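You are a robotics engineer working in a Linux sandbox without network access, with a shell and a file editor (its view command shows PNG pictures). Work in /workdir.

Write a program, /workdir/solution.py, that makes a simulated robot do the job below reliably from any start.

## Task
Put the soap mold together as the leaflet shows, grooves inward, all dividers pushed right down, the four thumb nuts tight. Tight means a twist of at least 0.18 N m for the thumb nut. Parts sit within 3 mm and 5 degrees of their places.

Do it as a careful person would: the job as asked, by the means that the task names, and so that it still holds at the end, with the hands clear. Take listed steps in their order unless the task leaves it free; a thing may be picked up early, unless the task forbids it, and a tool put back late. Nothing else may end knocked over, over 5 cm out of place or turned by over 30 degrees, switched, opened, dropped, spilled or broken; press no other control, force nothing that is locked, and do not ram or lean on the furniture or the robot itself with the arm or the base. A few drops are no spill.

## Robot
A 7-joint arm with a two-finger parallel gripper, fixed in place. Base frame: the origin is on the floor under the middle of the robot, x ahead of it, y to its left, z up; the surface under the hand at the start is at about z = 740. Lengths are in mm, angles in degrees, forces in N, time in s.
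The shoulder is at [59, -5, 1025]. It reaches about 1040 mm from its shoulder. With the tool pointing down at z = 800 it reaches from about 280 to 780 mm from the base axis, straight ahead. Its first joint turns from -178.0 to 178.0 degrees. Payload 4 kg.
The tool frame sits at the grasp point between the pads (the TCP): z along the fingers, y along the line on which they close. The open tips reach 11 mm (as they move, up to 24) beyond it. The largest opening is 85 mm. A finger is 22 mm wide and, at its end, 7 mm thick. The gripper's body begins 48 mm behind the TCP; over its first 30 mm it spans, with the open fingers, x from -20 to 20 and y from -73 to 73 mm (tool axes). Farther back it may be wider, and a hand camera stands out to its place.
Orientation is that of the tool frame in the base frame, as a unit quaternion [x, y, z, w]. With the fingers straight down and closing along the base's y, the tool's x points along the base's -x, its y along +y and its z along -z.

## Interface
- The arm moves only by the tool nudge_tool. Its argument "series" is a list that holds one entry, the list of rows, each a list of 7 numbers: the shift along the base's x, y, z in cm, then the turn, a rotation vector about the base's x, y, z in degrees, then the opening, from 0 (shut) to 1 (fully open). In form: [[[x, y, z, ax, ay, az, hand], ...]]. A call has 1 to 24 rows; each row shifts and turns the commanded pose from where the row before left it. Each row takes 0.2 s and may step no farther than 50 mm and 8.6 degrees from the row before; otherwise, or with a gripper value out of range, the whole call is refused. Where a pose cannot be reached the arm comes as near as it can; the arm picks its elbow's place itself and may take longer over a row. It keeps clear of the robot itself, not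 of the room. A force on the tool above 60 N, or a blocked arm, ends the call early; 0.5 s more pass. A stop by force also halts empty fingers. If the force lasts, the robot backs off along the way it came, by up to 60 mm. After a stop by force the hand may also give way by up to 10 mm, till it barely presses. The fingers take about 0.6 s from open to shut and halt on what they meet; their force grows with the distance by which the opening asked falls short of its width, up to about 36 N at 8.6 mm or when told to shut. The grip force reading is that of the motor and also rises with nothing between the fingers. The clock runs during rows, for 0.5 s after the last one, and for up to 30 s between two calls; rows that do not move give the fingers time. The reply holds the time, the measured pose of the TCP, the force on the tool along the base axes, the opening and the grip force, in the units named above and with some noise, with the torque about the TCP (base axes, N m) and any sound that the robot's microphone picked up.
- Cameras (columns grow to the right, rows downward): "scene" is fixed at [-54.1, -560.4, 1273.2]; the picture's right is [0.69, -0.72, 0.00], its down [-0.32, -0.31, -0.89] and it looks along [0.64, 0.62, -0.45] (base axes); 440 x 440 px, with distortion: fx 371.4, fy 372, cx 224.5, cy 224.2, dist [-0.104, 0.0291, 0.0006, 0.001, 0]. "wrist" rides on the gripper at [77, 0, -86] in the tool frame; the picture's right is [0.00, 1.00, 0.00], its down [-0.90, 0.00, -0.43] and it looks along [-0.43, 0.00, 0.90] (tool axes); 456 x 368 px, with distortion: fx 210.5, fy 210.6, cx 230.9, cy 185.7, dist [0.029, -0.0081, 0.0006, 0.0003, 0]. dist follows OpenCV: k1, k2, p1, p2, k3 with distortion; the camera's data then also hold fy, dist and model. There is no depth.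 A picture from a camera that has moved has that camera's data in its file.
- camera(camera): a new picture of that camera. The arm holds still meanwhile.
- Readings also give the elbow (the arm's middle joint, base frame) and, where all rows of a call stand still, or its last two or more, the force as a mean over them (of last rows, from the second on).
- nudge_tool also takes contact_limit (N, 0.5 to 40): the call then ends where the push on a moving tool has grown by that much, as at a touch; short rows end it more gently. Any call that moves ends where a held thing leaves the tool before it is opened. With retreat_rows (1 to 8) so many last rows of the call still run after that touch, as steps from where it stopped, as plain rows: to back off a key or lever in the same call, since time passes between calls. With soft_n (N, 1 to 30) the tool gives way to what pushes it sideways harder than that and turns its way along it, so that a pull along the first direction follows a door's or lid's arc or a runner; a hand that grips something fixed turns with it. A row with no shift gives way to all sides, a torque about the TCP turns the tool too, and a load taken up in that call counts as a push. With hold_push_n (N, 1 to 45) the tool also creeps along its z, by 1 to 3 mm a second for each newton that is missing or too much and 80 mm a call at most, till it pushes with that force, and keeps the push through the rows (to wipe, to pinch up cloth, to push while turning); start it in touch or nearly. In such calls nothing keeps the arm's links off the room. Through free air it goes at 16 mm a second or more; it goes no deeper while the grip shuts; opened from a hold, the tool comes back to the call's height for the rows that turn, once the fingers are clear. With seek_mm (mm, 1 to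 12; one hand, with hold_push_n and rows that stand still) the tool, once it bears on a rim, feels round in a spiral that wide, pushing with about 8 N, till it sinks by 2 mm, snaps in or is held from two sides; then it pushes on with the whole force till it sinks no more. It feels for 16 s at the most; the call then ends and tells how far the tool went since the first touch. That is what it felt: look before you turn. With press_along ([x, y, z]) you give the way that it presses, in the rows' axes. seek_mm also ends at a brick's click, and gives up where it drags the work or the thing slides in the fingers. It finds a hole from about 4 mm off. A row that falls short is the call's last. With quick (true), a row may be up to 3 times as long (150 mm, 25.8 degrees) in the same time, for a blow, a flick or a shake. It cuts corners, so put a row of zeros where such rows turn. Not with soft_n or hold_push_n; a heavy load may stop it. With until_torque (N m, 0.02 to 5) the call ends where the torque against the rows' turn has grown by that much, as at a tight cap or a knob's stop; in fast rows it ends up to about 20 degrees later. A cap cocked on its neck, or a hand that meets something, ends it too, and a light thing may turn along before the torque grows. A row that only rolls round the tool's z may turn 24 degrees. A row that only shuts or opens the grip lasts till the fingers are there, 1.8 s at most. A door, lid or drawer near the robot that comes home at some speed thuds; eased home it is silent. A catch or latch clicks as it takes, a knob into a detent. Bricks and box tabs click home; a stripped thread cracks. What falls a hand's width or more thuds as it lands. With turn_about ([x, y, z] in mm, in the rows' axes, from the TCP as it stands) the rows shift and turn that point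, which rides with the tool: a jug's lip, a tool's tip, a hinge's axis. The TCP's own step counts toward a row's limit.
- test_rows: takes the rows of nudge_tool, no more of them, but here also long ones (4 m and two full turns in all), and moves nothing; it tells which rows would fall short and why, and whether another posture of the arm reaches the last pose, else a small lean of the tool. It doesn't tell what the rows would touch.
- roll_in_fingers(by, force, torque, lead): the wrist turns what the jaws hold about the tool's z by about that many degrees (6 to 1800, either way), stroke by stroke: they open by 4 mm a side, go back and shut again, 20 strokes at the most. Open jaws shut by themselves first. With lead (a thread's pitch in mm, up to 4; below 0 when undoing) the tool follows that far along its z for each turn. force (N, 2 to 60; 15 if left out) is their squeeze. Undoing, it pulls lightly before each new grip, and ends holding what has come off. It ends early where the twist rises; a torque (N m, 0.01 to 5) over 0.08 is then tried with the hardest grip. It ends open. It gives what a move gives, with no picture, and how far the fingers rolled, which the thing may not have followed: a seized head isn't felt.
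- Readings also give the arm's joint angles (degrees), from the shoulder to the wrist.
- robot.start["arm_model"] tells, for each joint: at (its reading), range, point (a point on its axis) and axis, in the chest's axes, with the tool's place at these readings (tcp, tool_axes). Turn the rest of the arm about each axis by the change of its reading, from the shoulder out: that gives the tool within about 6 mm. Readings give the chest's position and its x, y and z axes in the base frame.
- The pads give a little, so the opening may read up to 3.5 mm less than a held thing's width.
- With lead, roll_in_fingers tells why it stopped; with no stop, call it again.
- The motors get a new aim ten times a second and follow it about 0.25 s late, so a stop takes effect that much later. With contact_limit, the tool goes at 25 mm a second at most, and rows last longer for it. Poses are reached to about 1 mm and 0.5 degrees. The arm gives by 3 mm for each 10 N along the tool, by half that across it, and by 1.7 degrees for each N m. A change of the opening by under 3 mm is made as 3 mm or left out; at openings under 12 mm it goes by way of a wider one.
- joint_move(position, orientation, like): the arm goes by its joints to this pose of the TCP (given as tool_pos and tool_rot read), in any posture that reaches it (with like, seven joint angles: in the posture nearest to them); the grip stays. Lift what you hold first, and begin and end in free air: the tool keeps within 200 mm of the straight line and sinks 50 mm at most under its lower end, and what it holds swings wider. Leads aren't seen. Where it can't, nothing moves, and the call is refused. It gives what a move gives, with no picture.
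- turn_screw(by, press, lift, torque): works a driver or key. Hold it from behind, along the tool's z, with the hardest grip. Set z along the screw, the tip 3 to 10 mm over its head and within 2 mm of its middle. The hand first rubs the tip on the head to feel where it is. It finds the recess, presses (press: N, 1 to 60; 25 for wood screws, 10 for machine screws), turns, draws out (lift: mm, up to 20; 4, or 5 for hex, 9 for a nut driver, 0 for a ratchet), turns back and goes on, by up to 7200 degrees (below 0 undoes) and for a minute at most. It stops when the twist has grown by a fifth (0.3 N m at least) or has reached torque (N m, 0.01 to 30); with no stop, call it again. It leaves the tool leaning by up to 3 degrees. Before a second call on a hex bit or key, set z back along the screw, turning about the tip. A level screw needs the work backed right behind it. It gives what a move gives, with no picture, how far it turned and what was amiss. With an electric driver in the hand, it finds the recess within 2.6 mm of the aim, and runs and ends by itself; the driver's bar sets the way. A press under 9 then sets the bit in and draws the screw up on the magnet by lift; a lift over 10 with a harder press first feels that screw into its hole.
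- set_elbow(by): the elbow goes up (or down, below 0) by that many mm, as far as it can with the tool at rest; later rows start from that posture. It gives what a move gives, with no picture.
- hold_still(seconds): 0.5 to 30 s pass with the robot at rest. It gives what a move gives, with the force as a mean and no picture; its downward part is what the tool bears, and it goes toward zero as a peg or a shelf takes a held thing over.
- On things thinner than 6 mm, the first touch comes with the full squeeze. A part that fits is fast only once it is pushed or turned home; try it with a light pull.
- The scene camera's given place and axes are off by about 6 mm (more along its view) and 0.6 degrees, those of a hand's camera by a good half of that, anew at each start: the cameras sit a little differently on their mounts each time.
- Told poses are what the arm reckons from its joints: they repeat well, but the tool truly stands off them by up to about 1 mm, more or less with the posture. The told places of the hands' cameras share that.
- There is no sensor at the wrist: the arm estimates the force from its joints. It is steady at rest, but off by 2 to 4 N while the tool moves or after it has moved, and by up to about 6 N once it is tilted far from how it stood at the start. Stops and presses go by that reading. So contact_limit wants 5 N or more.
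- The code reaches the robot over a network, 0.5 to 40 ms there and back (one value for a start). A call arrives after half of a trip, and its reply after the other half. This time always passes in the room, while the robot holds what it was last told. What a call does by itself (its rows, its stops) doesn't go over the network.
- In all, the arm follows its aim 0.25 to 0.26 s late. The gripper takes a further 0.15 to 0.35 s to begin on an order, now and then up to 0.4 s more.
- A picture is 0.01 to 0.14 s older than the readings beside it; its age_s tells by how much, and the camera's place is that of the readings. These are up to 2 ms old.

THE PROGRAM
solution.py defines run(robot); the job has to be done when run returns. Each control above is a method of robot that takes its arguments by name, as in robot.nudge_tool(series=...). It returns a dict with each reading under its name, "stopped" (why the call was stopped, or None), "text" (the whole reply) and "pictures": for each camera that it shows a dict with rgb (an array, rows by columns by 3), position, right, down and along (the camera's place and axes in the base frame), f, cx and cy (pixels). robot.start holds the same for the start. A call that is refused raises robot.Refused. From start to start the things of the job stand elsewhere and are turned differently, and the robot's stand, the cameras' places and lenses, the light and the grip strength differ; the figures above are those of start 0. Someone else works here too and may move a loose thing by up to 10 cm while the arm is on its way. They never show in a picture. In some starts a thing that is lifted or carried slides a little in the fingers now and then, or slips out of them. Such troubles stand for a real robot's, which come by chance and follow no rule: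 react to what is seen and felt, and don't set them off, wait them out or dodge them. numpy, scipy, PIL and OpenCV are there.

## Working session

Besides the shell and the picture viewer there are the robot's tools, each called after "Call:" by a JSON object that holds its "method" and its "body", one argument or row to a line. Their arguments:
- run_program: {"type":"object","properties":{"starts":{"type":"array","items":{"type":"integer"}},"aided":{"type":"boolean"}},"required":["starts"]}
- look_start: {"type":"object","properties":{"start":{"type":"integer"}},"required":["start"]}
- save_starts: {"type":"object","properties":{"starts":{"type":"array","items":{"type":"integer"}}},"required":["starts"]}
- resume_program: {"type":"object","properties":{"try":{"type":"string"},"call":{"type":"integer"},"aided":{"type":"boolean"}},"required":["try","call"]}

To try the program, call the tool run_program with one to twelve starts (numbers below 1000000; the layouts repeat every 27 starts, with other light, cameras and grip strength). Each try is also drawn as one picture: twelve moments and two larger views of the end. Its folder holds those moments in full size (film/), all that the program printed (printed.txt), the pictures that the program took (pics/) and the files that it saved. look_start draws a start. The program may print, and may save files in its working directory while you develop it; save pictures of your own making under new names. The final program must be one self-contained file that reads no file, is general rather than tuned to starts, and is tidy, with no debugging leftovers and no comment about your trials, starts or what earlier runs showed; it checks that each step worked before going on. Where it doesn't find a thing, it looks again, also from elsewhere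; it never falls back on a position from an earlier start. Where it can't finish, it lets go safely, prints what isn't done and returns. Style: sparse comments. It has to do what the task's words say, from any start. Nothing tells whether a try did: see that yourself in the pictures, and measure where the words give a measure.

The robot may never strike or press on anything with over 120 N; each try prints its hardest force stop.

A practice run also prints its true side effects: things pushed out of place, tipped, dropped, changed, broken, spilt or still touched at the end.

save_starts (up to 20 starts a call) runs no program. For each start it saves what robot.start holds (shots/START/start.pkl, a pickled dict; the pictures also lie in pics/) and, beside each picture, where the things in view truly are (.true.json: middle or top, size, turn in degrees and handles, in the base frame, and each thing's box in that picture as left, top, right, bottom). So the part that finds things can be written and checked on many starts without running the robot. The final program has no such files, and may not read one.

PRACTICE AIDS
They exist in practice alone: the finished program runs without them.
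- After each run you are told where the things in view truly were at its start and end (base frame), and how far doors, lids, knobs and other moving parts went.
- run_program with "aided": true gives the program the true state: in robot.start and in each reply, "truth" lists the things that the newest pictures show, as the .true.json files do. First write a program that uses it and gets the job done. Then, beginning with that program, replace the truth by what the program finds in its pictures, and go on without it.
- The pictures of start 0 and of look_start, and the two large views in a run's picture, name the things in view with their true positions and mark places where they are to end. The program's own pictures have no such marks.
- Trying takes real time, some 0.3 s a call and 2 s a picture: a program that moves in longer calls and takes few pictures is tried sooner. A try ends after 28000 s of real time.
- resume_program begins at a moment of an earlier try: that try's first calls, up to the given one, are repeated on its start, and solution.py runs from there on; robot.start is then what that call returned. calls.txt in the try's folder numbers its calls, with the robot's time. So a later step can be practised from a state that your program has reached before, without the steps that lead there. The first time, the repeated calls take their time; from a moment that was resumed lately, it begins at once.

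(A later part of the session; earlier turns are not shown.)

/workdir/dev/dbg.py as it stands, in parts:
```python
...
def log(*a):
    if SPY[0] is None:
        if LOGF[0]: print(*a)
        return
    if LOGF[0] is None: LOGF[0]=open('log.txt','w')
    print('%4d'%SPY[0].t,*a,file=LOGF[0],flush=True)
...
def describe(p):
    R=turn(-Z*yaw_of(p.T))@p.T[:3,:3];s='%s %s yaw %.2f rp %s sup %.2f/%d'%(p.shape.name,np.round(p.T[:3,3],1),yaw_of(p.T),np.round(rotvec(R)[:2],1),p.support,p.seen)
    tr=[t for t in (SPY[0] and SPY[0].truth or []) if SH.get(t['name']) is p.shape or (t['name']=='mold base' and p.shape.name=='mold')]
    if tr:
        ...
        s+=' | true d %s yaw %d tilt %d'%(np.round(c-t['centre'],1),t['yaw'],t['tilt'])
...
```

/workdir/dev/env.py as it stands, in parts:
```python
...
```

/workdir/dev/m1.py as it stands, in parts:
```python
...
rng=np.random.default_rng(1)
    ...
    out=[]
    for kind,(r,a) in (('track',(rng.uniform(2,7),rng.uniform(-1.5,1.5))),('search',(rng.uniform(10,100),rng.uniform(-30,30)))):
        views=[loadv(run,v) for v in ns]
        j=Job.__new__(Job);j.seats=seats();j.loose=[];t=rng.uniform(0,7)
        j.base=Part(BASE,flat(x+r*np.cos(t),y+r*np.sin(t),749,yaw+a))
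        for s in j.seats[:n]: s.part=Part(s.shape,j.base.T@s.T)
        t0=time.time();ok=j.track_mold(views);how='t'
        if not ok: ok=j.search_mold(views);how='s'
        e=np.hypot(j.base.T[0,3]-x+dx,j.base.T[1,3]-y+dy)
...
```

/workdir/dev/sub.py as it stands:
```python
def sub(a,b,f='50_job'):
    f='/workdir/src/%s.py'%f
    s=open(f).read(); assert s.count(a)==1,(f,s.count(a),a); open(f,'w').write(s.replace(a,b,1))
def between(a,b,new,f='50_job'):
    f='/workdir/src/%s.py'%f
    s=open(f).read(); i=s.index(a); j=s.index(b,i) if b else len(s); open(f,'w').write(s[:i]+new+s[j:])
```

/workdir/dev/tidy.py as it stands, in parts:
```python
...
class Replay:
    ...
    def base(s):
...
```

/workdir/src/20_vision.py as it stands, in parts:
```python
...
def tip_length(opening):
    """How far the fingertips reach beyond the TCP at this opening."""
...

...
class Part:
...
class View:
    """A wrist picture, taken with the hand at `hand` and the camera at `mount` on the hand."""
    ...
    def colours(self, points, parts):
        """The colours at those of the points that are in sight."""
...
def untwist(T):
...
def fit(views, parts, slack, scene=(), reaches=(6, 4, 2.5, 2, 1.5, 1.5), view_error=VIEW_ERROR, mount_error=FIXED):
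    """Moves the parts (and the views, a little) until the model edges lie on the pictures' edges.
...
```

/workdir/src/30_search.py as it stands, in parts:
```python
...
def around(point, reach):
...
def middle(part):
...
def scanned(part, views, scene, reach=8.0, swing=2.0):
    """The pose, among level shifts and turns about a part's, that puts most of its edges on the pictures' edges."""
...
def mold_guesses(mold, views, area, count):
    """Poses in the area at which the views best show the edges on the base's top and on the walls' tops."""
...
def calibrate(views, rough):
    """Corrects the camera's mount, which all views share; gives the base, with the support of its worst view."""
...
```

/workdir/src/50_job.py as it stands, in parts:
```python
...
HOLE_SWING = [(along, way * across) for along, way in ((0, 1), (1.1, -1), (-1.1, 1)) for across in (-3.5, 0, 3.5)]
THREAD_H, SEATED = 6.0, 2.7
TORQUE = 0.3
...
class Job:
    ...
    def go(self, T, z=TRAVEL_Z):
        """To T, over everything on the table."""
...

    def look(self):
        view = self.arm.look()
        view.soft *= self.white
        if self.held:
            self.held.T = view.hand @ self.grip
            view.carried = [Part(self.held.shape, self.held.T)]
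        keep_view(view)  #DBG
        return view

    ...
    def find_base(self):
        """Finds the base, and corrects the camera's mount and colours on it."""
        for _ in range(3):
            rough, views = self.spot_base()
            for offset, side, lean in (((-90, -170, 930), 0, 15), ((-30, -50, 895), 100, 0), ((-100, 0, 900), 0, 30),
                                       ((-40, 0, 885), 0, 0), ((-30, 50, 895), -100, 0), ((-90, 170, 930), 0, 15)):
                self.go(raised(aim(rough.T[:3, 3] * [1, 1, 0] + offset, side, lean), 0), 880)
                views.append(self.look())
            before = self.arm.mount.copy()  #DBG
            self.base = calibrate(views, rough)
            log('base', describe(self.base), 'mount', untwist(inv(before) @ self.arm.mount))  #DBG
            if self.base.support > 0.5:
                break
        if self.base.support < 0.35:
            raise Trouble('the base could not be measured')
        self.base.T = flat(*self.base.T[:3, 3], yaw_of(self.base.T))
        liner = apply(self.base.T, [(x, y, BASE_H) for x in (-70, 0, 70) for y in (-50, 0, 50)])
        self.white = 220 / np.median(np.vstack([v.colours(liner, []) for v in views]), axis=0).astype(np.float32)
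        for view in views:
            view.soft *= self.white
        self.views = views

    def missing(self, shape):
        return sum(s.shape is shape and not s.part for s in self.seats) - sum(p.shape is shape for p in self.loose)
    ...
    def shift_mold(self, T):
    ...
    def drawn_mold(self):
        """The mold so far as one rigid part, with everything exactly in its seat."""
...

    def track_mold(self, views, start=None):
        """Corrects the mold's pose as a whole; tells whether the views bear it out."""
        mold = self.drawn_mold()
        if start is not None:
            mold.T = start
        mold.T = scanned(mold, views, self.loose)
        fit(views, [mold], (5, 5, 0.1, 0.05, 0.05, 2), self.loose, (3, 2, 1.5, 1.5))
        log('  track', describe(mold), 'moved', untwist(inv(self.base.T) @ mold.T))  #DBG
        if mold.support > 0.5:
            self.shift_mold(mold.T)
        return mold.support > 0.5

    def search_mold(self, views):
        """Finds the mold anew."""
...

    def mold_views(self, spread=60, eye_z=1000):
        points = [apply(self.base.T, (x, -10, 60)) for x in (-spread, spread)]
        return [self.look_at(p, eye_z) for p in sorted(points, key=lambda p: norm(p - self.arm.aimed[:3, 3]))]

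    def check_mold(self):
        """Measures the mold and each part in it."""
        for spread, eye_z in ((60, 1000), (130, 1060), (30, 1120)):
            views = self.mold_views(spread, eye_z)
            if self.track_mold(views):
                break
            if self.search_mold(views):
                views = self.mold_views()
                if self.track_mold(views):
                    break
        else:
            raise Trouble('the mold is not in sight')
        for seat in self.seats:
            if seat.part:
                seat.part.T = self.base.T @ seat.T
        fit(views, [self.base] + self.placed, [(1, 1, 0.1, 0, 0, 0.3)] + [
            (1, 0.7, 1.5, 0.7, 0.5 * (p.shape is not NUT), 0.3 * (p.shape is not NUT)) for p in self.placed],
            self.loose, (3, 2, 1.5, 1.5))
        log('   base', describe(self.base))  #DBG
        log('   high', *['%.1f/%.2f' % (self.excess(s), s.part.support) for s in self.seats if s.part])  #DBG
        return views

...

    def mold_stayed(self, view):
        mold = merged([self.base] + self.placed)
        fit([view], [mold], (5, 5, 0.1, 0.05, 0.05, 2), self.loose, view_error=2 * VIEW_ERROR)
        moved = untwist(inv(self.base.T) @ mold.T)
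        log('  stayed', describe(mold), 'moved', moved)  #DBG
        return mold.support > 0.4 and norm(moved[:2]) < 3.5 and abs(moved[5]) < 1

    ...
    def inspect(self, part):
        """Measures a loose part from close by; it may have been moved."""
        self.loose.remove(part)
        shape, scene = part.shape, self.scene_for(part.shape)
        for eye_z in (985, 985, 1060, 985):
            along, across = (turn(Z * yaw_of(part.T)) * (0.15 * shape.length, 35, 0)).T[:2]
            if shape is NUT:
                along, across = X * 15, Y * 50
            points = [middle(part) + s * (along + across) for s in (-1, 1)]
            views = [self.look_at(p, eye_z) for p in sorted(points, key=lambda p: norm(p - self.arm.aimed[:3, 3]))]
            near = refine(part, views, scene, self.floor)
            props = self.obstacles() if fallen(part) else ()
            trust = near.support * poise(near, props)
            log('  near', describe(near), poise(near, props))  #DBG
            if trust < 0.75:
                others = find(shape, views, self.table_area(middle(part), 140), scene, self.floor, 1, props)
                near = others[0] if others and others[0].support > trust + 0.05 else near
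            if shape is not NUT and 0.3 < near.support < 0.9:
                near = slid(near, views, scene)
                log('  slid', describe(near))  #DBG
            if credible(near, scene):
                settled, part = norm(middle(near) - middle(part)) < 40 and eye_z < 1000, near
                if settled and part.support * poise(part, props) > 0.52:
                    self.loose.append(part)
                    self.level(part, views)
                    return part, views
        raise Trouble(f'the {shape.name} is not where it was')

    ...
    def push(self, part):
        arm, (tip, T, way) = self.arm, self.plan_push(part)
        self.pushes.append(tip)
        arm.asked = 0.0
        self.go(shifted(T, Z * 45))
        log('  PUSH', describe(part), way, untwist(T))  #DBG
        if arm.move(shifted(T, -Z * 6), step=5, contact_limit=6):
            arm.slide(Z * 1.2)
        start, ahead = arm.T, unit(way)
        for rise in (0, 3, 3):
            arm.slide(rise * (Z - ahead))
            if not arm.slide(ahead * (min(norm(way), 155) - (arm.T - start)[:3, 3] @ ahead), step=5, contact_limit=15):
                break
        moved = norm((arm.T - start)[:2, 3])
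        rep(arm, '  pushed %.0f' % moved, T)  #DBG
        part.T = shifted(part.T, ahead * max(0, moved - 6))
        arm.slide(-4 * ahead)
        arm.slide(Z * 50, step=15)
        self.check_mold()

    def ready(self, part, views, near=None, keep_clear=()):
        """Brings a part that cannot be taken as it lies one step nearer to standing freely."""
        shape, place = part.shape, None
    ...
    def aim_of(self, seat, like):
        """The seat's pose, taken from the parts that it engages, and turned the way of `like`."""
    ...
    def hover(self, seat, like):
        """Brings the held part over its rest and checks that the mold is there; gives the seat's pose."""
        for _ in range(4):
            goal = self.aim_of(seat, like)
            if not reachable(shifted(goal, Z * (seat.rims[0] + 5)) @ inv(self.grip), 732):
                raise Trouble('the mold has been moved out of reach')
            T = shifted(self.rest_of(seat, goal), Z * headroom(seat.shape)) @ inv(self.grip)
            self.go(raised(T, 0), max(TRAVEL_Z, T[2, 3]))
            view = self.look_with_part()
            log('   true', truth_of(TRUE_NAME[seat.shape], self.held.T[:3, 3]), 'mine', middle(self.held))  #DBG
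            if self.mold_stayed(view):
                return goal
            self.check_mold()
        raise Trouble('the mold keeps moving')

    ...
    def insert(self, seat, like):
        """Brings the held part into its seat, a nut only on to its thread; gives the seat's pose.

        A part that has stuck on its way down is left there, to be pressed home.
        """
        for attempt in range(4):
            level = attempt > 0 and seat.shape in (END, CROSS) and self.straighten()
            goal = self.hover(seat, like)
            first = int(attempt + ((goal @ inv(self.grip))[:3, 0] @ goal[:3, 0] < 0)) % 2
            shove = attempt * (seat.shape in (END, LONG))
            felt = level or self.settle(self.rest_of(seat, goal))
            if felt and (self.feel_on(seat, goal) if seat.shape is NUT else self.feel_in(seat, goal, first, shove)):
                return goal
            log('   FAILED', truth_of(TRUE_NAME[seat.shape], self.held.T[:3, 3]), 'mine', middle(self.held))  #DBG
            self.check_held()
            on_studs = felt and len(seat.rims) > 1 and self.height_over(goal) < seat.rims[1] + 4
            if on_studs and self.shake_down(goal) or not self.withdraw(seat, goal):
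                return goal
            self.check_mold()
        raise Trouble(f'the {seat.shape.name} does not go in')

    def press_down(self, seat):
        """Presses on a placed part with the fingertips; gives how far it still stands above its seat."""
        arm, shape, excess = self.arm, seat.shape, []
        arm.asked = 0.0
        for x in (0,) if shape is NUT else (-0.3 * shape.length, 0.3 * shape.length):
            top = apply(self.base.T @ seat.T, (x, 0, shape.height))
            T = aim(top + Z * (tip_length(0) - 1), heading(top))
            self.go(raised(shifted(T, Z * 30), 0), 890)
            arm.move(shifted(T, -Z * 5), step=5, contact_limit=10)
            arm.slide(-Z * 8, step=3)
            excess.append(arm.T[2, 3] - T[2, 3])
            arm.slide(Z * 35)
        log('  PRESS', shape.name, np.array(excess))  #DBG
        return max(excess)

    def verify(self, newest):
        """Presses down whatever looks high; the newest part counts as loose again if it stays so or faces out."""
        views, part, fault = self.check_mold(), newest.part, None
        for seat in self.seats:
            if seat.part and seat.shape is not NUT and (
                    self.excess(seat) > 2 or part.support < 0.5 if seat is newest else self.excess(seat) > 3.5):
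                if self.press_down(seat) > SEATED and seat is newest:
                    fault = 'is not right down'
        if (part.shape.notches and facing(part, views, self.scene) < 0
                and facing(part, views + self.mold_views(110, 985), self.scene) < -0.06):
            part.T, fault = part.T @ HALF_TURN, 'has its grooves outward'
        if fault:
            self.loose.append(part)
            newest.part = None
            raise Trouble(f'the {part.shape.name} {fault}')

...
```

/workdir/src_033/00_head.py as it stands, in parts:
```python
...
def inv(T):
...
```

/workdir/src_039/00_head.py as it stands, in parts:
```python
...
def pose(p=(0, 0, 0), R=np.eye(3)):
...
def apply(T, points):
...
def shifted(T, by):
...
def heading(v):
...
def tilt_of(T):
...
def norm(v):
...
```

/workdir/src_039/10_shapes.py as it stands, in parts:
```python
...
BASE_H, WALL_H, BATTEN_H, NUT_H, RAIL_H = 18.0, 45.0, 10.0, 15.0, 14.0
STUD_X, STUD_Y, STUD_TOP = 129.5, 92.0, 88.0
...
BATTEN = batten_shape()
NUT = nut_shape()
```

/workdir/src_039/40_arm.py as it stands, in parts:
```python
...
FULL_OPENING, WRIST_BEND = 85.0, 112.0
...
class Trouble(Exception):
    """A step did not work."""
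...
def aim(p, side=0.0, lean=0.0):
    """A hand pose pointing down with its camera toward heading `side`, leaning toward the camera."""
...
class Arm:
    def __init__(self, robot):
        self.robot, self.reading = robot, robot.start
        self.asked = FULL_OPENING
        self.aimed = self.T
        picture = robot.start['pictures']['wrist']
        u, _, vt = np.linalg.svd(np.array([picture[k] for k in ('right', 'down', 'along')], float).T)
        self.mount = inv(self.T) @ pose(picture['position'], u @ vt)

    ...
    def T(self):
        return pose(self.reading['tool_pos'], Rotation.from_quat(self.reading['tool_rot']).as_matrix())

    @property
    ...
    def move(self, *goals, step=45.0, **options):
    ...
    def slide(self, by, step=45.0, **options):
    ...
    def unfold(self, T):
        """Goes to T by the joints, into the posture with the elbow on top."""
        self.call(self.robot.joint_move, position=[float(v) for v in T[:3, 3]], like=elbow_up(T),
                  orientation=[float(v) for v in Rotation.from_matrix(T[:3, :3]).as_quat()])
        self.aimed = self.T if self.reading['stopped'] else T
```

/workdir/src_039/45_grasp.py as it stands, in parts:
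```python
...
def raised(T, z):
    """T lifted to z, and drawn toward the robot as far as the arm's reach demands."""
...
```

Call:
{"method": "run_program", "body": {
  "starts": [51,57,564,591,570,571,572,573,574,575,576,577],
  "aided": true
}}

```text
start 51: the program ran to its end; ended at 74 s after 34 calls; force stops 0; side effects: none; picture: runs/041_start51/film.png
truly, at the start (base frame, mm): mold base middle [713.0, 68.0, 793.0], turned -90.0 degrees; grooved side middle [678.0, 268.0, 771.0], turned -180.0 degrees; mold end middle [678.0, 378.0, 771.0], turned -180.0 degrees; long divider middle [678.0, -132.0, 771.0], turned 0.0 degrees; clamp batten middle [757.0, 558.0, 745.0], turned -87.0 degrees; grooved side middle [642.0, 338.0, 771.0], turned -4.0 degrees; mold end middle [678.0, 423.0, 771.0], turned 0.0 degrees; long divider middle [678.0, -170.0, 771.0], turned 0.0 degrees; clamp batten middle [675.0, -396.0, 752.0], turned 51.0 degrees; cross divider middle [678.0, -208.0, 771.0], turned 0.0 degrees; cross divider middle [678.0, -246.0, 771.0], turned 0.0 degrees; cross divider middle [678.0, -284.0, 771.0], turned 0.0 degrees; thumb nut middle [480.0, 185.0, 747.0], turned -57.0 degrees; thumb nut middle [565.0, 111.0, 756.0], turned 82.0 degrees; thumb nut middle [544.0, 8.0, 756.0], turned 21.0 degrees; thumb nut middle [484.0, -23.0, 747.0], turned -91.0 degrees
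truly, at the end (base frame, mm): mold base middle [712.0, 68.0, 793.0], turned -90.0 degrees; grooved side middle [678.0, 268.0, 771.0], turned -180.0 degrees; mold end middle [678.0, 378.0, 771.0], turned -180.0 degrees; long divider middle [678.0, -132.0, 771.0], turned 0.0 degrees; clamp batten middle [757.0, 558.0, 745.0], turned -87.0 degrees; grooved side middle [642.0, 338.0, 771.0], turned -4.0 degrees; mold end middle [678.0, 423.0, 771.0], turned 0.0 degrees; long divider middle [678.0, -170.0, 771.0], turned 0.0 degrees; clamp batten middle [675.0, -397.0, 752.0], turned 51.0 degrees; cross divider middle [678.0, -208.0, 771.0], turned 0.0 degrees; cross divider middle [678.0, -246.0, 771.0], turned 0.0 degrees; cross divider middle [678.0, -284.0, 771.0], turned 0.0 degrees; thumb nut middle [480.0, 185.0, 747.0], turned -57.0 degrees; thumb nut middle [565.0, 111.0, 756.0], turned 82.0 degrees; thumb nut middle [544.0, 8.0, 756.0], turned 21.0 degrees; thumb nut middle [484.0, -23.0, 747.0], turned -91.0 degrees
 true d [3.5 2.1 0.2] yaw -90 tilt 0 [3.54 3.44 3.04 3.64 3.54] [-1. 59.  4. 51. -4. 70.  2.]

start 57: the program ran to its end; ended at 72 s after 34 calls; force stops 0; side effects: none; picture: runs/041_start57/film.png
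truly, at the start (base frame, mm): mold base middle [655.0, 132.0, 793.0], turned -92.0 degrees; grooved side middle [626.0, 333.0, 771.0], turned 178.0 degrees; mold end middle [629.0, 443.0, 771.0], turned 178.0 degrees; long divider middle [614.0, -67.0, 771.0], turned -2.0 degrees; clamp batten middle [611.0, 621.0, 745.0], turned -90.0 degrees; grooved side middle [628.0, 388.0, 771.0], turned -2.0 degrees; mold end middle [631.0, 488.0, 771.0], turned -2.0 degrees; long divider middle [613.0, -105.0, 771.0], turned -2.0 degrees; clamp batten middle [607.0, -279.0, 754.0], turned -92.0 degrees; cross divider middle [611.0, -143.0, 771.0], turned -2.0 degrees; cross divider middle [610.0, -181.0, 771.0], turned -2.0 degrees; cross divider middle [609.0, -219.0, 771.0], turned -2.0 degrees; thumb nut middle [528.0, 254.0, 756.0], turned -175.0 degrees; thumb nut middle [463.0, 205.0, 756.0], turned 62.0 degrees; thumb nut middle [474.0, 147.0, 756.0], turned -97.0 degrees; thumb nut middle [492.0, 32.0, 756.0], turned -92.0 degrees
truly, at the end (base frame, mm): mold base middle [655.0, 132.0, 793.0], turned -92.0 degrees; grooved side middle [626.0, 333.0, 771.0], turned 178.0 degrees; mold end middle [629.0, 443.0, 771.0], turned 178.0 degrees; long divider middle [614.0, -67.0, 771.0], turned -2.0 degrees; clamp batten middle [611.0, 621.0, 745.0], turned -90.0 degrees; grooved side middle [628.0, 388.0, 771.0], turned -2.0 degrees; mold end middle [631.0, 488.0, 771.0], turned -2.0 degrees; long divider middle [613.0, -105.0, 771.0], turned -2.0 degrees; clamp batten middle [607.0, -279.0, 754.0], turned -92.0 degrees; cross divider middle [611.0, -143.0, 771.0], turned -2.0 degrees; cross divider middle [610.0, -181.0, 771.0], turned -2.0 degrees; cross divider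 middle [609.0, -219.0, 771.0], turned -2.0 degrees; thumb nut middle [528.0, 254.0, 756.0], turned -175.0 degrees; thumb nut middle [463.0, 205.0, 756.0], turned 62.0 degrees; thumb nut middle [474.0, 147.0, 756.0], turned -97.0 degrees; thumb nut middle [492.0, 32.0, 756.0], turned -92.0 degrees
 true d [ 0.4 -0.1  0. ] yaw -92 tilt 0 [ 0.39 16.29  0.39  0.29  0.29] [ 4. 51.  3. 71. -3. 58.  2.]

start 564: the program ran to its end; ended at 71 s after 34 calls; force stops 0; side effects: none; picture: runs/041_start564/film.png
truly, at the start (base frame, mm): mold base middle [713.0, 68.0, 793.0], turned -90.0 degrees; grooved side middle [678.0, 268.0, 771.0], turned -180.0 degrees; mold end middle [678.0, 378.0, 771.0], turned -180.0 degrees; long divider middle [678.0, -132.0, 771.0], turned 0.0 degrees; clamp batten middle [757.0, 558.0, 745.0], turned -87.0 degrees; grooved side middle [642.0, 338.0, 771.0], turned -4.0 degrees; mold end middle [678.0, 423.0, 771.0], turned 0.0 degrees; long divider middle [678.0, -170.0, 771.0], turned 0.0 degrees; clamp batten middle [675.0, -396.0, 752.0], turned 51.0 degrees; cross divider middle [678.0, -208.0, 771.0], turned 0.0 degrees; cross divider middle [678.0, -246.0, 771.0], turned 0.0 degrees; cross divider middle [678.0, -284.0, 771.0], turned 0.0 degrees; thumb nut middle [480.0, 185.0, 747.0], turned -57.0 degrees; thumb nut middle [565.0, 111.0, 756.0], turned 82.0 degrees; thumb nut middle [544.0, 8.0, 756.0], turned 21.0 degrees; thumb nut middle [484.0, -23.0, 747.0], turned -91.0 degrees
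truly, at the end (base frame, mm): mold base middle [712.0, 68.0, 793.0], turned -89.0 degrees; grooved side middle [678.0, 268.0, 771.0], turned -180.0 degrees; mold end middle [678.0, 378.0, 771.0], turned -180.0 degrees; long divider middle [678.0, -132.0, 771.0], turned 0.0 degrees; clamp batten middle [757.0, 558.0, 745.0], turned -87.0 degrees; grooved side middle [642.0, 338.0, 771.0], turned -4.0 degrees; mold end middle [678.0, 423.0, 771.0], turned 0.0 degrees; long divider middle [678.0, -170.0, 771.0], turned 0.0 degrees; clamp batten middle [675.0, -397.0, 752.0], turned 51.0 degrees; cross divider middle [678.0, -208.0, 771.0], turned 0.0 degrees; cross divider middle [678.0, -246.0, 771.0], turned 0.0 degrees; cross divider middle [678.0, -284.0, 771.0], turned 0.0 degrees; thumb nut middle [480.0, 185.0, 747.0], turned -57.0 degrees; thumb nut middle [565.0, 111.0, 756.0], turned 82.0 degrees; thumb nut middle [544.0, 8.0, 756.0], turned 21.0 degrees; thumb nut middle [484.0, -23.0, 747.0], turned -91.0 degrees
 true d [ 0.4 -0.4 -0. ] yaw -90 tilt 0 [0.64 0.74 0.64 0.94 0.84] [-1. 59.  5. 52. -4. 69.  2.]

start 591: the program ran to its end; ended at 70 s after 34 calls; force stops 0; side effects: none; picture: runs/041_start591/film.png
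truly, at the start (base frame, mm): mold base middle [713.0, 68.0, 793.0], turned -90.0 degrees; grooved side middle [678.0, 268.0, 771.0], turned -180.0 degrees; mold end middle [678.0, 378.0, 771.0], turned -180.0 degrees; long divider middle [678.0, -132.0, 771.0], turned 0.0 degrees; clamp batten middle [757.0, 558.0, 745.0], turned -87.0 degrees; grooved side middle [642.0, 338.0, 771.0], turned -4.0 degrees; mold end middle [678.0, 423.0, 771.0], turned 0.0 degrees; long divider middle [678.0, -170.0, 771.0], turned 0.0 degrees; clamp batten middle [675.0, -396.0, 752.0], turned 51.0 degrees; cross divider middle [678.0, -208.0, 771.0], turned 0.0 degrees; cross divider middle [678.0, -246.0, 771.0], turned 0.0 degrees; cross divider middle [678.0, -284.0, 771.0], turned 0.0 degrees; thumb nut middle [480.0, 185.0, 747.0], turned -57.0 degrees; thumb nut middle [565.0, 111.0, 756.0], turned 82.0 degrees; thumb nut middle [544.0, 8.0, 756.0], turned 21.0 degrees; thumb nut middle [484.0, -23.0, 747.0], turned -91.0 degrees
truly, at the end (base frame, mm): mold base middle [713.0, 68.0, 793.0], turned -90.0 degrees; grooved side middle [678.0, 268.0, 771.0], turned -180.0 degrees; mold end middle [678.0, 378.0, 771.0], turned -180.0 degrees; long divider middle [678.0, -132.0, 771.0], turned 0.0 degrees; clamp batten middle [757.0, 558.0, 745.0], turned -87.0 degrees; grooved side middle [642.0, 338.0, 771.0], turned -4.0 degrees; mold end middle [678.0, 423.0, 771.0], turned 0.0 degrees; long divider middle [678.0, -170.0, 771.0], turned 0.0 degrees; clamp batten middle [675.0, -396.0, 752.0], turned 51.0 degrees; cross divider middle [678.0, -208.0, 771.0], turned 0.0 degrees; cross divider middle [678.0, -246.0, 771.0], turned 0.0 degrees; cross divider middle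 [678.0, -284.0, 771.0], turned 0.0 degrees; thumb nut middle [480.0, 185.0, 747.0], turned -57.0 degrees; thumb nut middle [565.0, 111.0, 756.0], turned 82.0 degrees; thumb nut middle [544.0, 8.0, 756.0], turned 21.0 degrees; thumb nut middle [484.0, -23.0, 747.0], turned -91.0 degrees
 true d [1.3 0.3 0. ] yaw -90 tilt 0 [1.15 0.95 1.05 1.15 0.95] [-2. 59.  4. 53. -3. 68.  2.]

start 570: the program ran to its end; ended at 74 s after 34 calls; force stops 0; side effects: none; picture: runs/041_start570/film.png
truly, at the start (base frame, mm): mold base middle [655.0, 132.0, 793.0], turned -92.0 degrees; grooved side middle [626.0, 333.0, 771.0], turned 178.0 degrees; mold end middle [629.0, 443.0, 771.0], turned 178.0 degrees; long divider middle [614.0, -67.0, 771.0], turned -2.0 degrees; clamp batten middle [611.0, 621.0, 745.0], turned -90.0 degrees; grooved side middle [628.0, 388.0, 771.0], turned -2.0 degrees; mold end middle [631.0, 488.0, 771.0], turned -2.0 degrees; long divider middle [613.0, -105.0, 771.0], turned -2.0 degrees; clamp batten middle [607.0, -279.0, 754.0], turned -92.0 degrees; cross divider middle [611.0, -143.0, 771.0], turned -2.0 degrees; cross divider middle [610.0, -181.0, 771.0], turned -2.0 degrees; cross divider middle [609.0, -219.0, 771.0], turned -2.0 degrees; thumb nut middle [528.0, 254.0, 756.0], turned -175.0 degrees; thumb nut middle [463.0, 205.0, 756.0], turned 62.0 degrees; thumb nut middle [474.0, 147.0, 756.0], turned -97.0 degrees; thumb nut middle [492.0, 32.0, 756.0], turned -92.0 degrees
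truly, at the end (base frame, mm): mold base middle [655.0, 132.0, 793.0], turned -92.0 degrees; grooved side middle [626.0, 333.0, 771.0], turned 178.0 degrees; mold end middle [629.0, 443.0, 771.0], turned 178.0 degrees; long divider middle [614.0, -67.0, 771.0], turned -2.0 degrees; clamp batten middle [611.0, 621.0, 745.0], turned -90.0 degrees; grooved side middle [628.0, 388.0, 771.0], turned -2.0 degrees; mold end middle [631.0, 488.0, 771.0], turned -2.0 degrees; long divider middle [613.0, -105.0, 771.0], turned -2.0 degrees; clamp batten middle [607.0, -279.0, 754.0], turned -92.0 degrees; cross divider middle [611.0, -143.0, 771.0], turned -2.0 degrees; cross divider middle [610.0, -181.0, 771.0], turned -2.0 degrees; cross divider middle [609.0, -219.0, 771.0], turned -2.0 degrees; thumb nut middle [528.0, 254.0, 756.0], turned -175.0 degrees; thumb nut middle [463.0, 205.0, 756.0], turned 62.0 degrees; thumb nut middle [474.0, 147.0, 756.0], turned -97.0 degrees; thumb nut middle [492.0, 32.0, 756.0], turned -92.0 degrees
 true d [1.  0.6 0.1] yaw -92 tilt 0 [ 0.72 16.02  0.92  0.82  0.82] [ 4. 50.  2. 71. -2. 58.  2.]

start 571: the program ran to its end; ended at 72 s after 34 calls; force stops 0; side effects: none; picture: runs/041_start571/film.png
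truly, at the start (base frame, mm): mold base middle [551.0, 180.0, 793.0], turned 95.0 degrees; grooved side middle [515.0, 396.0, 771.0], turned 180.0 degrees; mold end middle [515.0, 506.0, 771.0], turned 180.0 degrees; long divider middle [515.0, -4.0, 771.0], turned 0.0 degrees; clamp batten middle [506.0, 666.0, 745.0], turned 89.0 degrees; grooved side middle [515.0, 451.0, 771.0], turned 0.0 degrees; mold end middle [515.0, 551.0, 771.0], turned 0.0 degrees; long divider middle [515.0, -42.0, 771.0], turned 0.0 degrees; clamp batten middle [549.0, -285.0, 745.0], turned 87.0 degrees; cross divider middle [515.0, -80.0, 771.0], turned 0.0 degrees; cross divider middle [515.0, -118.0, 771.0], turned 0.0 degrees; cross divider middle [515.0, -156.0, 771.0], turned 0.0 degrees; thumb nut middle [401.0, 331.0, 756.0], turned 28.0 degrees; thumb nut middle [390.0, 231.0, 756.0], turned -90.0 degrees; thumb nut middle [338.0, 161.0, 752.0], turned 173.0 degrees; thumb nut middle [374.0, 111.0, 756.0], turned 88.0 degrees
truly, at the end (base frame, mm): mold base middle [551.0, 180.0, 793.0], turned 95.0 degrees; grooved side middle [515.0, 396.0, 771.0], turned 180.0 degrees; mold end middle [515.0, 506.0, 771.0], turned 180.0 degrees; long divider middle [515.0, -4.0, 771.0], turned 0.0 degrees; clamp batten middle [506.0, 666.0, 745.0], turned 89.0 degrees; grooved side middle [515.0, 451.0, 771.0], turned 0.0 degrees; mold end middle [515.0, 551.0, 771.0], turned 0.0 degrees; long divider middle [515.0, -42.0, 771.0], turned 0.0 degrees; clamp batten middle [549.0, -285.0, 745.0], turned 87.0 degrees; cross divider middle [515.0, -80.0, 771.0], turned 0.0 degrees; cross divider middle [515.0, -118.0, 771.0], turned 0.0 degrees; cross divider middle [515.0, -156.0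, 771.0], turned 0.0 degrees; thumb nut middle [401.0, 331.0, 756.0], turned 28.0 degrees; thumb nut middle [390.0, 231.0, 756.0], turned -90.0 degrees; thumb nut middle [337.0, 161.0, 752.0], turned 173.0 degrees; thumb nut middle [374.0, 111.0, 756.0], turned 88.0 degrees
 true d [-0.1  0.3 -0.1] yaw 95 tilt 0 [ 0.95 17.15  0.85  0.95  1.05] [ 9. 41.  0. 92. -1. 47. -0.]

start 572: the program ran to its end; ended at 70 s after 34 calls; force stops 0; side effects: none; picture: runs/041_start572/film.png
truly, at the start (base frame, mm): mold base middle [600.0, 96.0, 793.0], turned -90.0 degrees; grooved side middle [565.0, 296.0, 771.0], turned 180.0 degrees; mold end middle [565.0, 406.0, 771.0], turned 180.0 degrees; long divider middle [565.0, -104.0, 771.0], turned 0.0 degrees; clamp batten middle [587.0, 569.0, 750.0], turned 80.0 degrees; grooved side middle [642.0, 348.0, 771.0], turned 5.0 degrees; mold end middle [565.0, 451.0, 771.0], turned 0.0 degrees; long divider middle [565.0, -142.0, 771.0], turned 0.0 degrees; clamp batten middle [496.0, -333.0, 754.0], turned -84.0 degrees; cross divider middle [565.0, -180.0, 771.0], turned 0.0 degrees; cross divider middle [565.0, -218.0, 771.0], turned 0.0 degrees; cross divider middle [565.0, -256.0, 771.0], turned 0.0 degrees; thumb nut middle [438.0, 250.0, 756.0], turned -143.0 degrees; thumb nut middle [379.0, 178.0, 747.0], turned -30.0 degrees; thumb nut middle [386.0, 52.0, 752.0], turned -116.0 degrees; thumb nut middle [385.0, 1.0, 750.0], turned 166.0 degrees
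truly, at the end (base frame, mm): mold base middle [600.0, 96.0, 793.0], turned -90.0 degrees; grooved side middle [565.0, 296.0, 771.0], turned 180.0 degrees; mold end middle [565.0, 406.0, 771.0], turned 180.0 degrees; long divider middle [565.0, -104.0, 771.0], turned 0.0 degrees; clamp batten middle [587.0, 569.0, 750.0], turned 80.0 degrees; grooved side middle [642.0, 348.0, 771.0], turned 5.0 degrees; mold end middle [565.0, 451.0, 771.0], turned 0.0 degrees; long divider middle [565.0, -142.0, 771.0], turned 0.0 degrees; clamp batten middle [496.0, -333.0, 754.0], turned -84.0 degrees; cross divider middle [565.0, -180.0, 771.0], turned 0.0 degrees; cross divider middle [565.0, -218.0, 771.0], turned 0.0 degrees; cross divider middle [565.0, -256.0, 771.0], turned 0.0 degrees; thumb nut middle [438.0, 250.0, 756.0], turned -143.0 degrees; thumb nut middle [379.0, 178.0, 747.0], turned -30.0 degrees; thumb nut middle [386.0, 52.0, 751.0], turned -116.0 degrees; thumb nut middle [385.0, 1.0, 750.0], turned 166.0 degrees
 true d [ 0.6  0.2 -0.1] yaw -90 tilt 0 [ 0.36 15.46  0.36  0.56  0.26] [ 4. 45.  8. 84. -7. 51.  5.]

start 573: the program ran to its end; ended at 71 s after 34 calls; force stops 0; side effects: none; picture: runs/041_start573/film.png
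truly, at the start (base frame, mm): mold base middle [659.0, 193.0, 793.0], turned -90.0 degrees; grooved side middle [623.0, 393.0, 771.0], turned -180.0 degrees; mold end middle [623.0, 503.0, 771.0], turned -180.0 degrees; long divider middle [624.0, -7.0, 771.0], turned 0.0 degrees; clamp batten middle [534.0, 643.0, 753.0], turned 115.0 degrees; grooved side middle [623.0, 448.0, 771.0], turned 0.0 degrees; mold end middle [623.0, 548.0, 771.0], turned 0.0 degrees; long divider middle [624.0, -45.0, 771.0], turned 0.0 degrees; clamp batten middle [664.0, -306.0, 750.0], turned 127.0 degrees; cross divider middle [624.0, -83.0, 771.0], turned 0.0 degrees; cross divider middle [624.0, -121.0, 771.0], turned 0.0 degrees; cross divider middle [624.0, -159.0, 771.0], turned 0.0 degrees; thumb nut middle [466.0, 259.0, 756.0], turned 75.0 degrees; thumb nut middle [481.0, 202.0, 756.0], turned -17.0 degrees; thumb nut middle [465.0, 139.0, 756.0], turned -105.0 degrees; thumb nut middle [525.0, 118.0, 756.0], turned 180.0 degrees
truly, at the end (base frame, mm): mold base middle [659.0, 193.0, 793.0], turned -90.0 degrees; grooved side middle [623.0, 393.0, 771.0], turned -180.0 degrees; mold end middle [623.0, 503.0, 771.0], turned -180.0 degrees; long divider middle [624.0, -7.0, 771.0], turned 0.0 degrees; clamp batten middle [534.0, 643.0, 753.0], turned 115.0 degrees; grooved side middle [623.0, 448.0, 771.0], turned 0.0 degrees; mold end middle [623.0, 548.0, 771.0], turned 0.0 degrees; long divider middle [624.0, -45.0, 771.0], turned 0.0 degrees; clamp batten middle [664.0, -306.0, 750.0], turned 127.0 degrees; cross divider middle [624.0, -83.0, 771.0], turned 0.0 degrees; cross divider middle [624.0, -121.0, 771.0], turned 0.0 degrees; cross divider middle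 [624.0, -159.0, 771.0], turned 0.0 degrees; thumb nut middle [466.0, 259.0, 756.0], turned 75.0 degrees; thumb nut middle [481.0, 202.0, 756.0], turned -17.0 degrees; thumb nut middle [465.0, 139.0, 756.0], turned -105.0 degrees; thumb nut middle [525.0, 118.0, 756.0], turned 180.0 degrees
 true d [ 0.2  0.1 -0.1] yaw -90 tilt 0 [0.75 9.75 0.45 0.75 0.55] [ 8. 52. -0. 67. -0. 60. -0.]

start 574: the program ran to its end; ended at 70 s after 34 calls; force stops 0; side effects: none; picture: runs/041_start574/film.png
truly, at the start (base frame, mm): mold base middle [650.0, 196.0, 793.0], turned -90.0 degrees; grooved side middle [615.0, 396.0, 771.0], turned 180.0 degrees; mold end middle [615.0, 506.0, 771.0], turned 180.0 degrees; long divider middle [615.0, -4.0, 771.0], turned 0.0 degrees; clamp batten middle [602.0, 668.0, 751.0], turned 60.0 degrees; grooved side middle [615.0, 451.0, 771.0], turned 0.0 degrees; mold end middle [615.0, 551.0, 771.0], turned 0.0 degrees; long divider middle [615.0, -42.0, 771.0], turned 0.0 degrees; clamp batten middle [710.0, -300.0, 745.0], turned -86.0 degrees; cross divider middle [615.0, -80.0, 771.0], turned 0.0 degrees; cross divider middle [615.0, -118.0, 771.0], turned 0.0 degrees; cross divider middle [615.0, -156.0, 771.0], turned 0.0 degrees; thumb nut middle [435.0, 363.0, 750.0], turned 173.0 degrees; thumb nut middle [490.0, 231.0, 756.0], turned -90.0 degrees; thumb nut middle [516.0, 172.0, 756.0], turned -145.0 degrees; thumb nut middle [506.0, 111.0, 756.0], turned -3.0 degrees
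truly, at the end (base frame, mm): mold base middle [650.0, 196.0, 793.0], turned -90.0 degrees; grooved side middle [615.0, 396.0, 771.0], turned 180.0 degrees; mold end middle [615.0, 506.0, 771.0], turned 180.0 degrees; long divider middle [615.0, -4.0, 771.0], turned 0.0 degrees; clamp batten middle [602.0, 668.0, 751.0], turned 60.0 degrees; grooved side middle [615.0, 451.0, 771.0], turned 0.0 degrees; mold end middle [615.0, 551.0, 771.0], turned 0.0 degrees; long divider middle [615.0, -42.0, 771.0], turned 0.0 degrees; clamp batten middle [710.0, -300.0, 745.0], turned -86.0 degrees; cross divider middle [615.0, -80.0, 771.0], turned 0.0 degrees; cross divider middle [615.0, -118.0, 771.0], turned 0.0 degrees; cross divider middle [615.0, -156.0, 771.0], turned 0.0 degrees; thumb nut middle [435.0, 363.0, 750.0], turned 173.0 degrees; thumb nut middle [490.0, 231.0, 756.0], turned -90.0 degrees; thumb nut middle [516.0, 172.0, 756.0], turned -145.0 degrees; thumb nut middle [506.0, 111.0, 756.0], turned -3.0 degrees
 true d [ 0.4  0.1 -0.1] yaw -90 tilt 0 [ 0.06 14.46  0.36  0.16  0.16] [10. 51.  0. 70.  0. 58. -1.]

start 575: the program ran to its end; ended at 73 s after 34 calls; force stops 0; side effects: none; picture: runs/041_start575/film.png
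truly, at the start (base frame, mm): mold base middle [650.0, 96.0, 793.0], turned -90.0 degrees; grooved side middle [602.0, 300.0, 771.0], turned -4.0 degrees; mold end middle [615.0, 406.0, 771.0], turned -180.0 degrees; long divider middle [615.0, -104.0, 771.0], turned 0.0 degrees; clamp batten middle [615.0, 546.0, 752.0], turned 101.0 degrees; grooved side middle [615.0, 351.0, 771.0], turned 0.0 degrees; mold end middle [615.0, 451.0, 771.0], turned 0.0 degrees; long divider middle [615.0, -142.0, 771.0], turned 0.0 degrees; clamp batten middle [644.0, -398.0, 751.0], turned 139.0 degrees; cross divider middle [615.0, -180.0, 771.0], turned 0.0 degrees; cross divider middle [615.0, -218.0, 771.0], turned 0.0 degrees; cross divider middle [615.0, -256.0, 771.0], turned 0.0 degrees; thumb nut middle [517.0, 249.0, 756.0], turned 30.0 degrees; thumb nut middle [513.0, 186.0, 756.0], turned -118.0 degrees; thumb nut middle [458.0, 47.0, 756.0], turned -157.0 degrees; thumb nut middle [490.0, -9.0, 756.0], turned -90.0 degrees
truly, at the end (base frame, mm): mold base middle [648.0, 96.0, 793.0], turned -89.0 degrees; grooved side middle [602.0, 300.0, 771.0], turned -4.0 degrees; mold end middle [615.0, 406.0, 771.0], turned -180.0 degrees; long divider middle [615.0, -104.0, 771.0], turned 0.0 degrees; clamp batten middle [615.0, 546.0, 752.0], turned 101.0 degrees; grooved side middle [615.0, 351.0, 771.0], turned 0.0 degrees; mold end middle [615.0, 451.0, 771.0], turned 0.0 degrees; long divider middle [615.0, -142.0, 771.0], turned 0.0 degrees; clamp batten middle [644.0, -398.0, 751.0], turned 139.0 degrees; cross divider middle [615.0, -180.0, 771.0], turned 0.0 degrees; cross divider middle [615.0, -218.0, 771.0], turned 0.0 degrees; cross divider middle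 [615.0, -256.0, 771.0], turned 0.0 degrees; thumb nut middle [517.0, 249.0, 756.0], turned 30.0 degrees; thumb nut middle [513.0, 186.0, 756.0], turned -118.0 degrees; thumb nut middle [458.0, 47.0, 756.0], turned -157.0 degrees; thumb nut middle [490.0, -9.0, 756.0], turned -90.0 degrees
 true d [ 0.2  0.1 -0. ] yaw -90 tilt 0 [0.34 0.24 0.64 0.34 0.44] [ 2. 50.  4. 72. -4. 58.  3.]

start 576: the program ran to its end; ended at 71 s after 34 calls; force stops 0; side effects: none; picture: runs/041_start576/film.png
truly, at the start (base frame, mm): mold base middle [550.0, 96.0, 793.0], turned -90.0 degrees; grooved side middle [515.0, 296.0, 771.0], turned 180.0 degrees; mold end middle [515.0, 406.0, 771.0], turned 180.0 degrees; long divider middle [515.0, -104.0, 771.0], turned 0.0 degrees; clamp batten middle [566.0, 513.0, 754.0], turned 77.0 degrees; grooved side middle [515.0, 351.0, 771.0], turned 0.0 degrees; mold end middle [515.0, 451.0, 771.0], turned 0.0 degrees; long divider middle [515.0, -142.0, 771.0], turned 0.0 degrees; clamp batten middle [517.0, -390.0, 750.0], turned -124.0 degrees; cross divider middle [515.0, -180.0, 771.0], turned 0.0 degrees; cross divider middle [515.0, -218.0, 771.0], turned 0.0 degrees; cross divider middle [515.0, -256.0, 771.0], turned 0.0 degrees; thumb nut middle [347.0, 203.0, 756.0], turned 66.0 degrees; thumb nut middle [335.0, 110.0, 750.0], turned 125.0 degrees; thumb nut middle [333.0, 55.0, 750.0], turned 56.0 degrees; thumb nut middle [407.0, 9.0, 756.0], turned -135.0 degrees
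truly, at the end (base frame, mm): mold base middle [550.0, 96.0, 793.0], turned -90.0 degrees; grooved side middle [515.0, 296.0, 771.0], turned 180.0 degrees; mold end middle [515.0, 406.0, 771.0], turned 180.0 degrees; long divider middle [515.0, -104.0, 771.0], turned 0.0 degrees; grooved side middle [515.0, 351.0, 771.0], turned 0.0 degrees; mold end middle [515.0, 451.0, 771.0], turned 0.0 degrees; long divider middle [515.0, -142.0, 771.0], turned 0.0 degrees; clamp batten middle [517.0, -390.0, 750.0], turned -124.0 degrees; cross divider middle [515.0, -180.0, 771.0], turned 0.0 degrees; cross divider middle [515.0, -218.0, 771.0], turned 0.0 degrees; cross divider middle [515.0, -256.0, 771.0], turned 0.0 degrees; thumb nut middle [347.0, 203.0, 756.0], turned 66.0 degrees; thumb nut middle [335.0, 110.0, 750.0], turned 125.0 degrees; thumb nut middle [333.0, 55.0, 750.0], turned 56.0 degrees; thumb nut middle [407.0, 9.0, 756.0], turned -135.0 degrees; mold board middle [515.0, 96.0, 751.0], turned -90.0 degrees
 true d [ 0.8 -0.  -0. ] yaw -90 tilt 0 [-0.27 15.93 -0.27 -0.37 -0.07] [ 4. 40.  7. 96. -6. 45.  6.]

start 577: the program ran to its end; ended at 71 s after 34 calls; force stops 0; side effects: none; picture: runs/041_start577/film.png
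truly, at the start (base frame, mm): mold base middle [704.0, 110.0, 793.0], turned -92.0 degrees; grooved side middle [675.0, 311.0, 771.0], turned 178.0 degrees; mold end middle [679.0, 421.0, 771.0], turned 178.0 degrees; long divider middle [663.0, -89.0, 771.0], turned -2.0 degrees; clamp batten middle [677.0, 572.0, 752.0], turned -51.0 degrees; grooved side middle [677.0, 366.0, 771.0], turned -2.0 degrees; mold end middle [680.0, 466.0, 771.0], turned -2.0 degrees; long divider middle [662.0, -127.0, 771.0], turned -2.0 degrees; clamp batten middle [666.0, -379.0, 751.0], turned -135.0 degrees; cross divider middle [661.0, -165.0, 771.0], turned -2.0 degrees; cross divider middle [660.0, -203.0, 771.0], turned -2.0 degrees; cross divider middle [659.0, -241.0, 771.0], turned -2.0 degrees; thumb nut middle [487.0, 224.0, 753.0], turned 92.0 degrees; thumb nut middle [530.0, 136.0, 756.0], turned -54.0 degrees; thumb nut middle [518.0, 61.0, 756.0], turned -98.0 degrees; thumb nut middle [541.0, 10.0, 756.0], turned -92.0 degrees
truly, at the end (base frame, mm): mold base middle [703.0, 110.0, 793.0], turned -91.0 degrees; grooved side middle [676.0, 311.0, 771.0], turned 178.0 degrees; mold end middle [679.0, 421.0, 771.0], turned 178.0 degrees; long divider middle [664.0, -89.0, 771.0], turned -2.0 degrees; clamp batten middle [677.0, 572.0, 752.0], turned -51.0 degrees; grooved side middle [677.0, 366.0, 771.0], turned -2.0 degrees; mold end middle [680.0, 466.0, 771.0], turned -2.0 degrees; long divider middle [662.0, -127.0, 771.0], turned -2.0 degrees; clamp batten middle [666.0, -379.0, 751.0], turned -135.0 degrees; cross divider middle [661.0, -165.0, 771.0], turned -2.0 degrees; cross divider middle [660.0, -203.0, 771.0], turned -2.0 degrees; cross divider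 middle [659.0, -241.0, 771.0], turned -2.0 degrees; thumb nut middle [487.0, 224.0, 753.0], turned 92.0 degrees; thumb nut middle [530.0, 136.0, 756.0], turned -54.0 degrees; thumb nut middle [518.0, 61.0, 756.0], turned -98.0 degrees; thumb nut middle [541.0, 10.0, 756.0], turned -92.0 degrees
 true d [ 0.8  0.1 -0.1] yaw -92 tilt 0 [0.27 5.07 0.37 0.27 0.17] [ 2. 57.  3. 57. -3. 65.  2.]
```

```bash
cd /workdir && cat > /tmp/e.py <<'E'
exec(open('/workdir/dev/sub.py').read())
sub('''        self.asked = FULL_OPENING
        self.aimed = self.T
''','''        self.asked, self.datum = FULL_OPENING, 0.0
        self.aimed = self.T
''','40_arm')
sub('''        return pose(self.reading['tool_pos'], Rotation.from_quat(self.reading['tool_rot']).as_matrix())
''','''        return pose(self.reading['tool_pos'] - Z * self.datum, Rotation.from_quat(self.reading['tool_rot']).as_matrix())
''','40_arm')
sub('''    def look(self):
        return View(''','''    def zero(self, excess):
        """Takes into account that the heights read so far were this much too great."""
        self.datum, self.aimed = self.datum + excess, shifted(self.aimed, -Z * excess)

    def look(self):
        return View(''','40_arm')
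sub('''position=[float(v) for v in T[:3, 3]], like=''','''position=[float(v) for v in T[:3, 3] + Z * self.datum], like=''','40_arm')
sub('''            raise Trouble('the base could not be measured')
''','''            raise Trouble('the base could not be measured')
        excess = self.press(apply(self.base.T, Z * BASE_H), STUD_TOP - 10)
        if abs(excess) < 7:
            self.arm.zero(excess)
            for view in views:
                view.hand = shifted(view.hand, -Z * excess)
            self.base = calibrate(views, self.base)
        log('base again', describe(self.base), 'datum', excess)  #DBG
''')
sub('''        """Finds the base, and corrects the camera's mount and colours on it."""''','''        """Finds the base, and corrects on it the arm's heights and the camera's mount and colours."""''')
between('''    def press_down(self, seat):''','''    def verify(self''','''    def press(self, top, clear=30):
        """Presses on a point with the shut fingertips; gives how much higher than it they were stopped."""
        arm, T = self.arm, aim(top + Z * (tip_length(0) - 0.5), heading(top))
        arm.asked = 0.0
        self.go(raised(shifted(T, Z * clear), 0), 890)
        arm.move(shifted(T, -Z * 6), step=5, contact_limit=10)
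        arm.slide(-Z * 8, step=3)
        excess = arm.T[2, 3] - T[2, 3]
        arm.slide(Z * 35)
        log('  PRESS', top, '%.2f' % excess)  #DBG
        return excess

    def press_down(self, seat):
        """Presses a placed part home; gives how far it still stands above its seat."""
        shape = seat.shape
        return max(self.press(apply(self.base.T @ seat.T, (x * shape.length, 0, shape.height)))
                   for x in ((0,) if shape is NUT else (-0.3, 0.3)))

''')
sub('THREAD_H, SEATED = 6.0, 2.7','THREAD_H, SEATED = 6.0, 2.3')
between('''    def track_mold(self''','''    def mold_views(self''','''    def track_mold(self, views, least):
        """Corrects the mold's pose as a whole, searching round about if in doubt; tells whether it was found."""
        drawn = self.drawn_mold()

        def fitted(T):
            mold = Part(drawn.shape, scanned(Part(drawn.shape, T), views, self.loose))
            fit([copy(v) for v in views], [mold], (5, 5, 0.1, 0.05, 0.05, 2), self.loose, (3, 2, 1.5, 1.5))
            log('    cand', describe(mold))  #DBG
            return mold

        molds = [fitted(drawn.T)]
        if molds[0].support < 0.63:
            molds += [fitted(T) for T in mold_guesses(drawn, views, around(drawn.T[:2, 3], 240), 3)]
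        mold = max(molds, key=lambda p: p.support * p.seen ** 0.25)
        log('  track', describe(mold), 'moved', untwist(inv(self.base.T) @ mold.T))  #DBG
        if mold.support > least:
            self.shift_mold(mold.T)
        return mold.support > least

''')
sub('''        for spread, eye_z in ((60, 1000), (130, 1060), (30, 1120)):
            views = self.mold_views(spread, eye_z)
            if self.track_mold(views):
                break
            if self.search_mold(views):
                views = self.mold_views()
                if self.track_mold(views):
                    break
''','''        for spread, eye_z, least in ((60, 1000, 0.5), (130, 1060, 0.5), (30, 1120, 0.42)):
            before, views = self.base.T, self.mold_views(spread, eye_z)
            if self.track_mold(views, least):
                if norm((self.base.T - before)[:2, 3]) < 20:
                    break
                views = self.mold_views()
                if self.track_mold(views, least):
                    break
''')
sub('''        for eye_z in (985, 985, 1060, 985):
''','''        for height in (215, 215, 290, 245):
            eye_z = max(middle(part)[2], 770) + height
''')
sub('''< 40 and eye_z < 1000, near''','''< 40 and height < 250, near''')
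sub('''            self.check_mold()
        raise Trouble(f'the {seat.shape.name} does not go in')''','''            self.check_mold()
            if seat.shape is BATTEN and tilt_of(inv(self.grip)) < 165:
                break
        raise Trouble(f'the {seat.shape.name} does not go in')''')
sub('''        A part that has stuck on its way down is left there, to be pressed home.
''','''        A part that has stuck on its way down is left there, to be pressed home. A batten in a leaning
        hand gets one try only, as it turns between the pads.
''')
sub('''first = int(attempt + ((goal''','''first = int(self.attempt + attempt + ((goal''')
E
python /tmp/e.py && grep -n "search_mold\|track_mold" src/*.py; cat runs/03[378]_*/log.txt | grep " stayed " | python -c "
import sys,re,numpy as np
A=[]
for l in sys.stdin:
    m=re.search(r'sup ([\d.]+)/(\d+) .*true d \[ *([-\d.]+) +([-\d.]+).*moved \[ *([-\d.]+) +([-\d.]+)',l)
    if m: A.append([float(x) for x in m.groups()])
A=np.array(A);d=np.hypot(A[:,2],A[:,3]);print(len(A),np.percentile(A[d<4,0],[0,1,5,20,50]));print(A[d>=4])
"
```

```text
src/50_job.py:239:    def track_mold(self, views, least):
src/50_job.py:266:            if self.track_mold(views, least):
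src/50_job.py:270:                if self.track_mold(views, least):
325 [0.51 0.56 0.61 0.71 0.8 ]
[]
```

```bash
cd /workdir && cat > /tmp/e.py <<'E'
exec(open('/workdir/dev/sub.py').read())
sub('def mold_stayed(self, view):','def mold_stayed(self, view, least):')
sub('return mold.support > 0.4 and norm(moved[:2])','return mold.support > least and norm(moved[:2])')
sub('''        for _ in range(4):
            goal = self.aim_of(seat, like)''','''        for least in (0.52, 0.4, 0.4, 0.3):
            goal = self.aim_of(seat, like)''')
sub('if self.mold_stayed(view):','if self.mold_stayed(view, least):')
E
python /tmp/e.py; python - <<'E'
s=open('/workdir/dev/m1.py').read()
s=s.replace("ok=j.track_mold(views);how='t'\n        if not ok: ok=j.search_mold(views);how='s'","ok=j.track_mold(views,.5);how='t'")
s=s.replace("rng.uniform(-30,30)))):","rng.uniform(-30,30))),('alias',(56,0))):").replace("t=rng.uniform(0,7)","t=rng.uniform(0,7) if kind!='alias' else np.radians(yaw+180*(k%2))").replace("e>2.2","e>3.2")
open('/workdir/dev/m1.py','w').write(s)
E
(python dev/m1.py 0 2 60 > /tmp/m0.txt 2>&1 &) ; python dev/m1.py 1 2 60 > /tmp/m1.txt 2>&1; sleep 15; cat /tmp/m[01].txt | grep -o "\(track\|search\|alias\) . [a-zA-Z]*" | sort | uniq -c; grep -h "LOST\|WRONG\|rror" /tmp/m[01].txt; tail -3 /tmp/m1.txt
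```

```text
      1 alias t WRONG
     58 alias t ok
     59 search t ok
     59 track t ok
037_start520 [18, 19] 0 sup 0.69 | track t ok err 0.6 0.3s | search t ok err 0.7 1.7s | alias t WRONG err 19.8 1.6s
033_start503 [57, 58] 3 sup 0.76 | track t ok err 1.3 1.0s | search t ok err 1.6 3.8s | alias t ok err 1.5 4.1s
038_start560 [33, 34] 1 sup 0.74 | track t ok err 0.7 0.5s | search t ok err 0.7 2.3s | alias t ok err 0.6 2.6s
037_start506 [123, 124] 8 sup 0.82 | track t ok err 1.9 2.5s | search t ok err 1.9 9.6s | alias t ok err 1.9 10.7s
```

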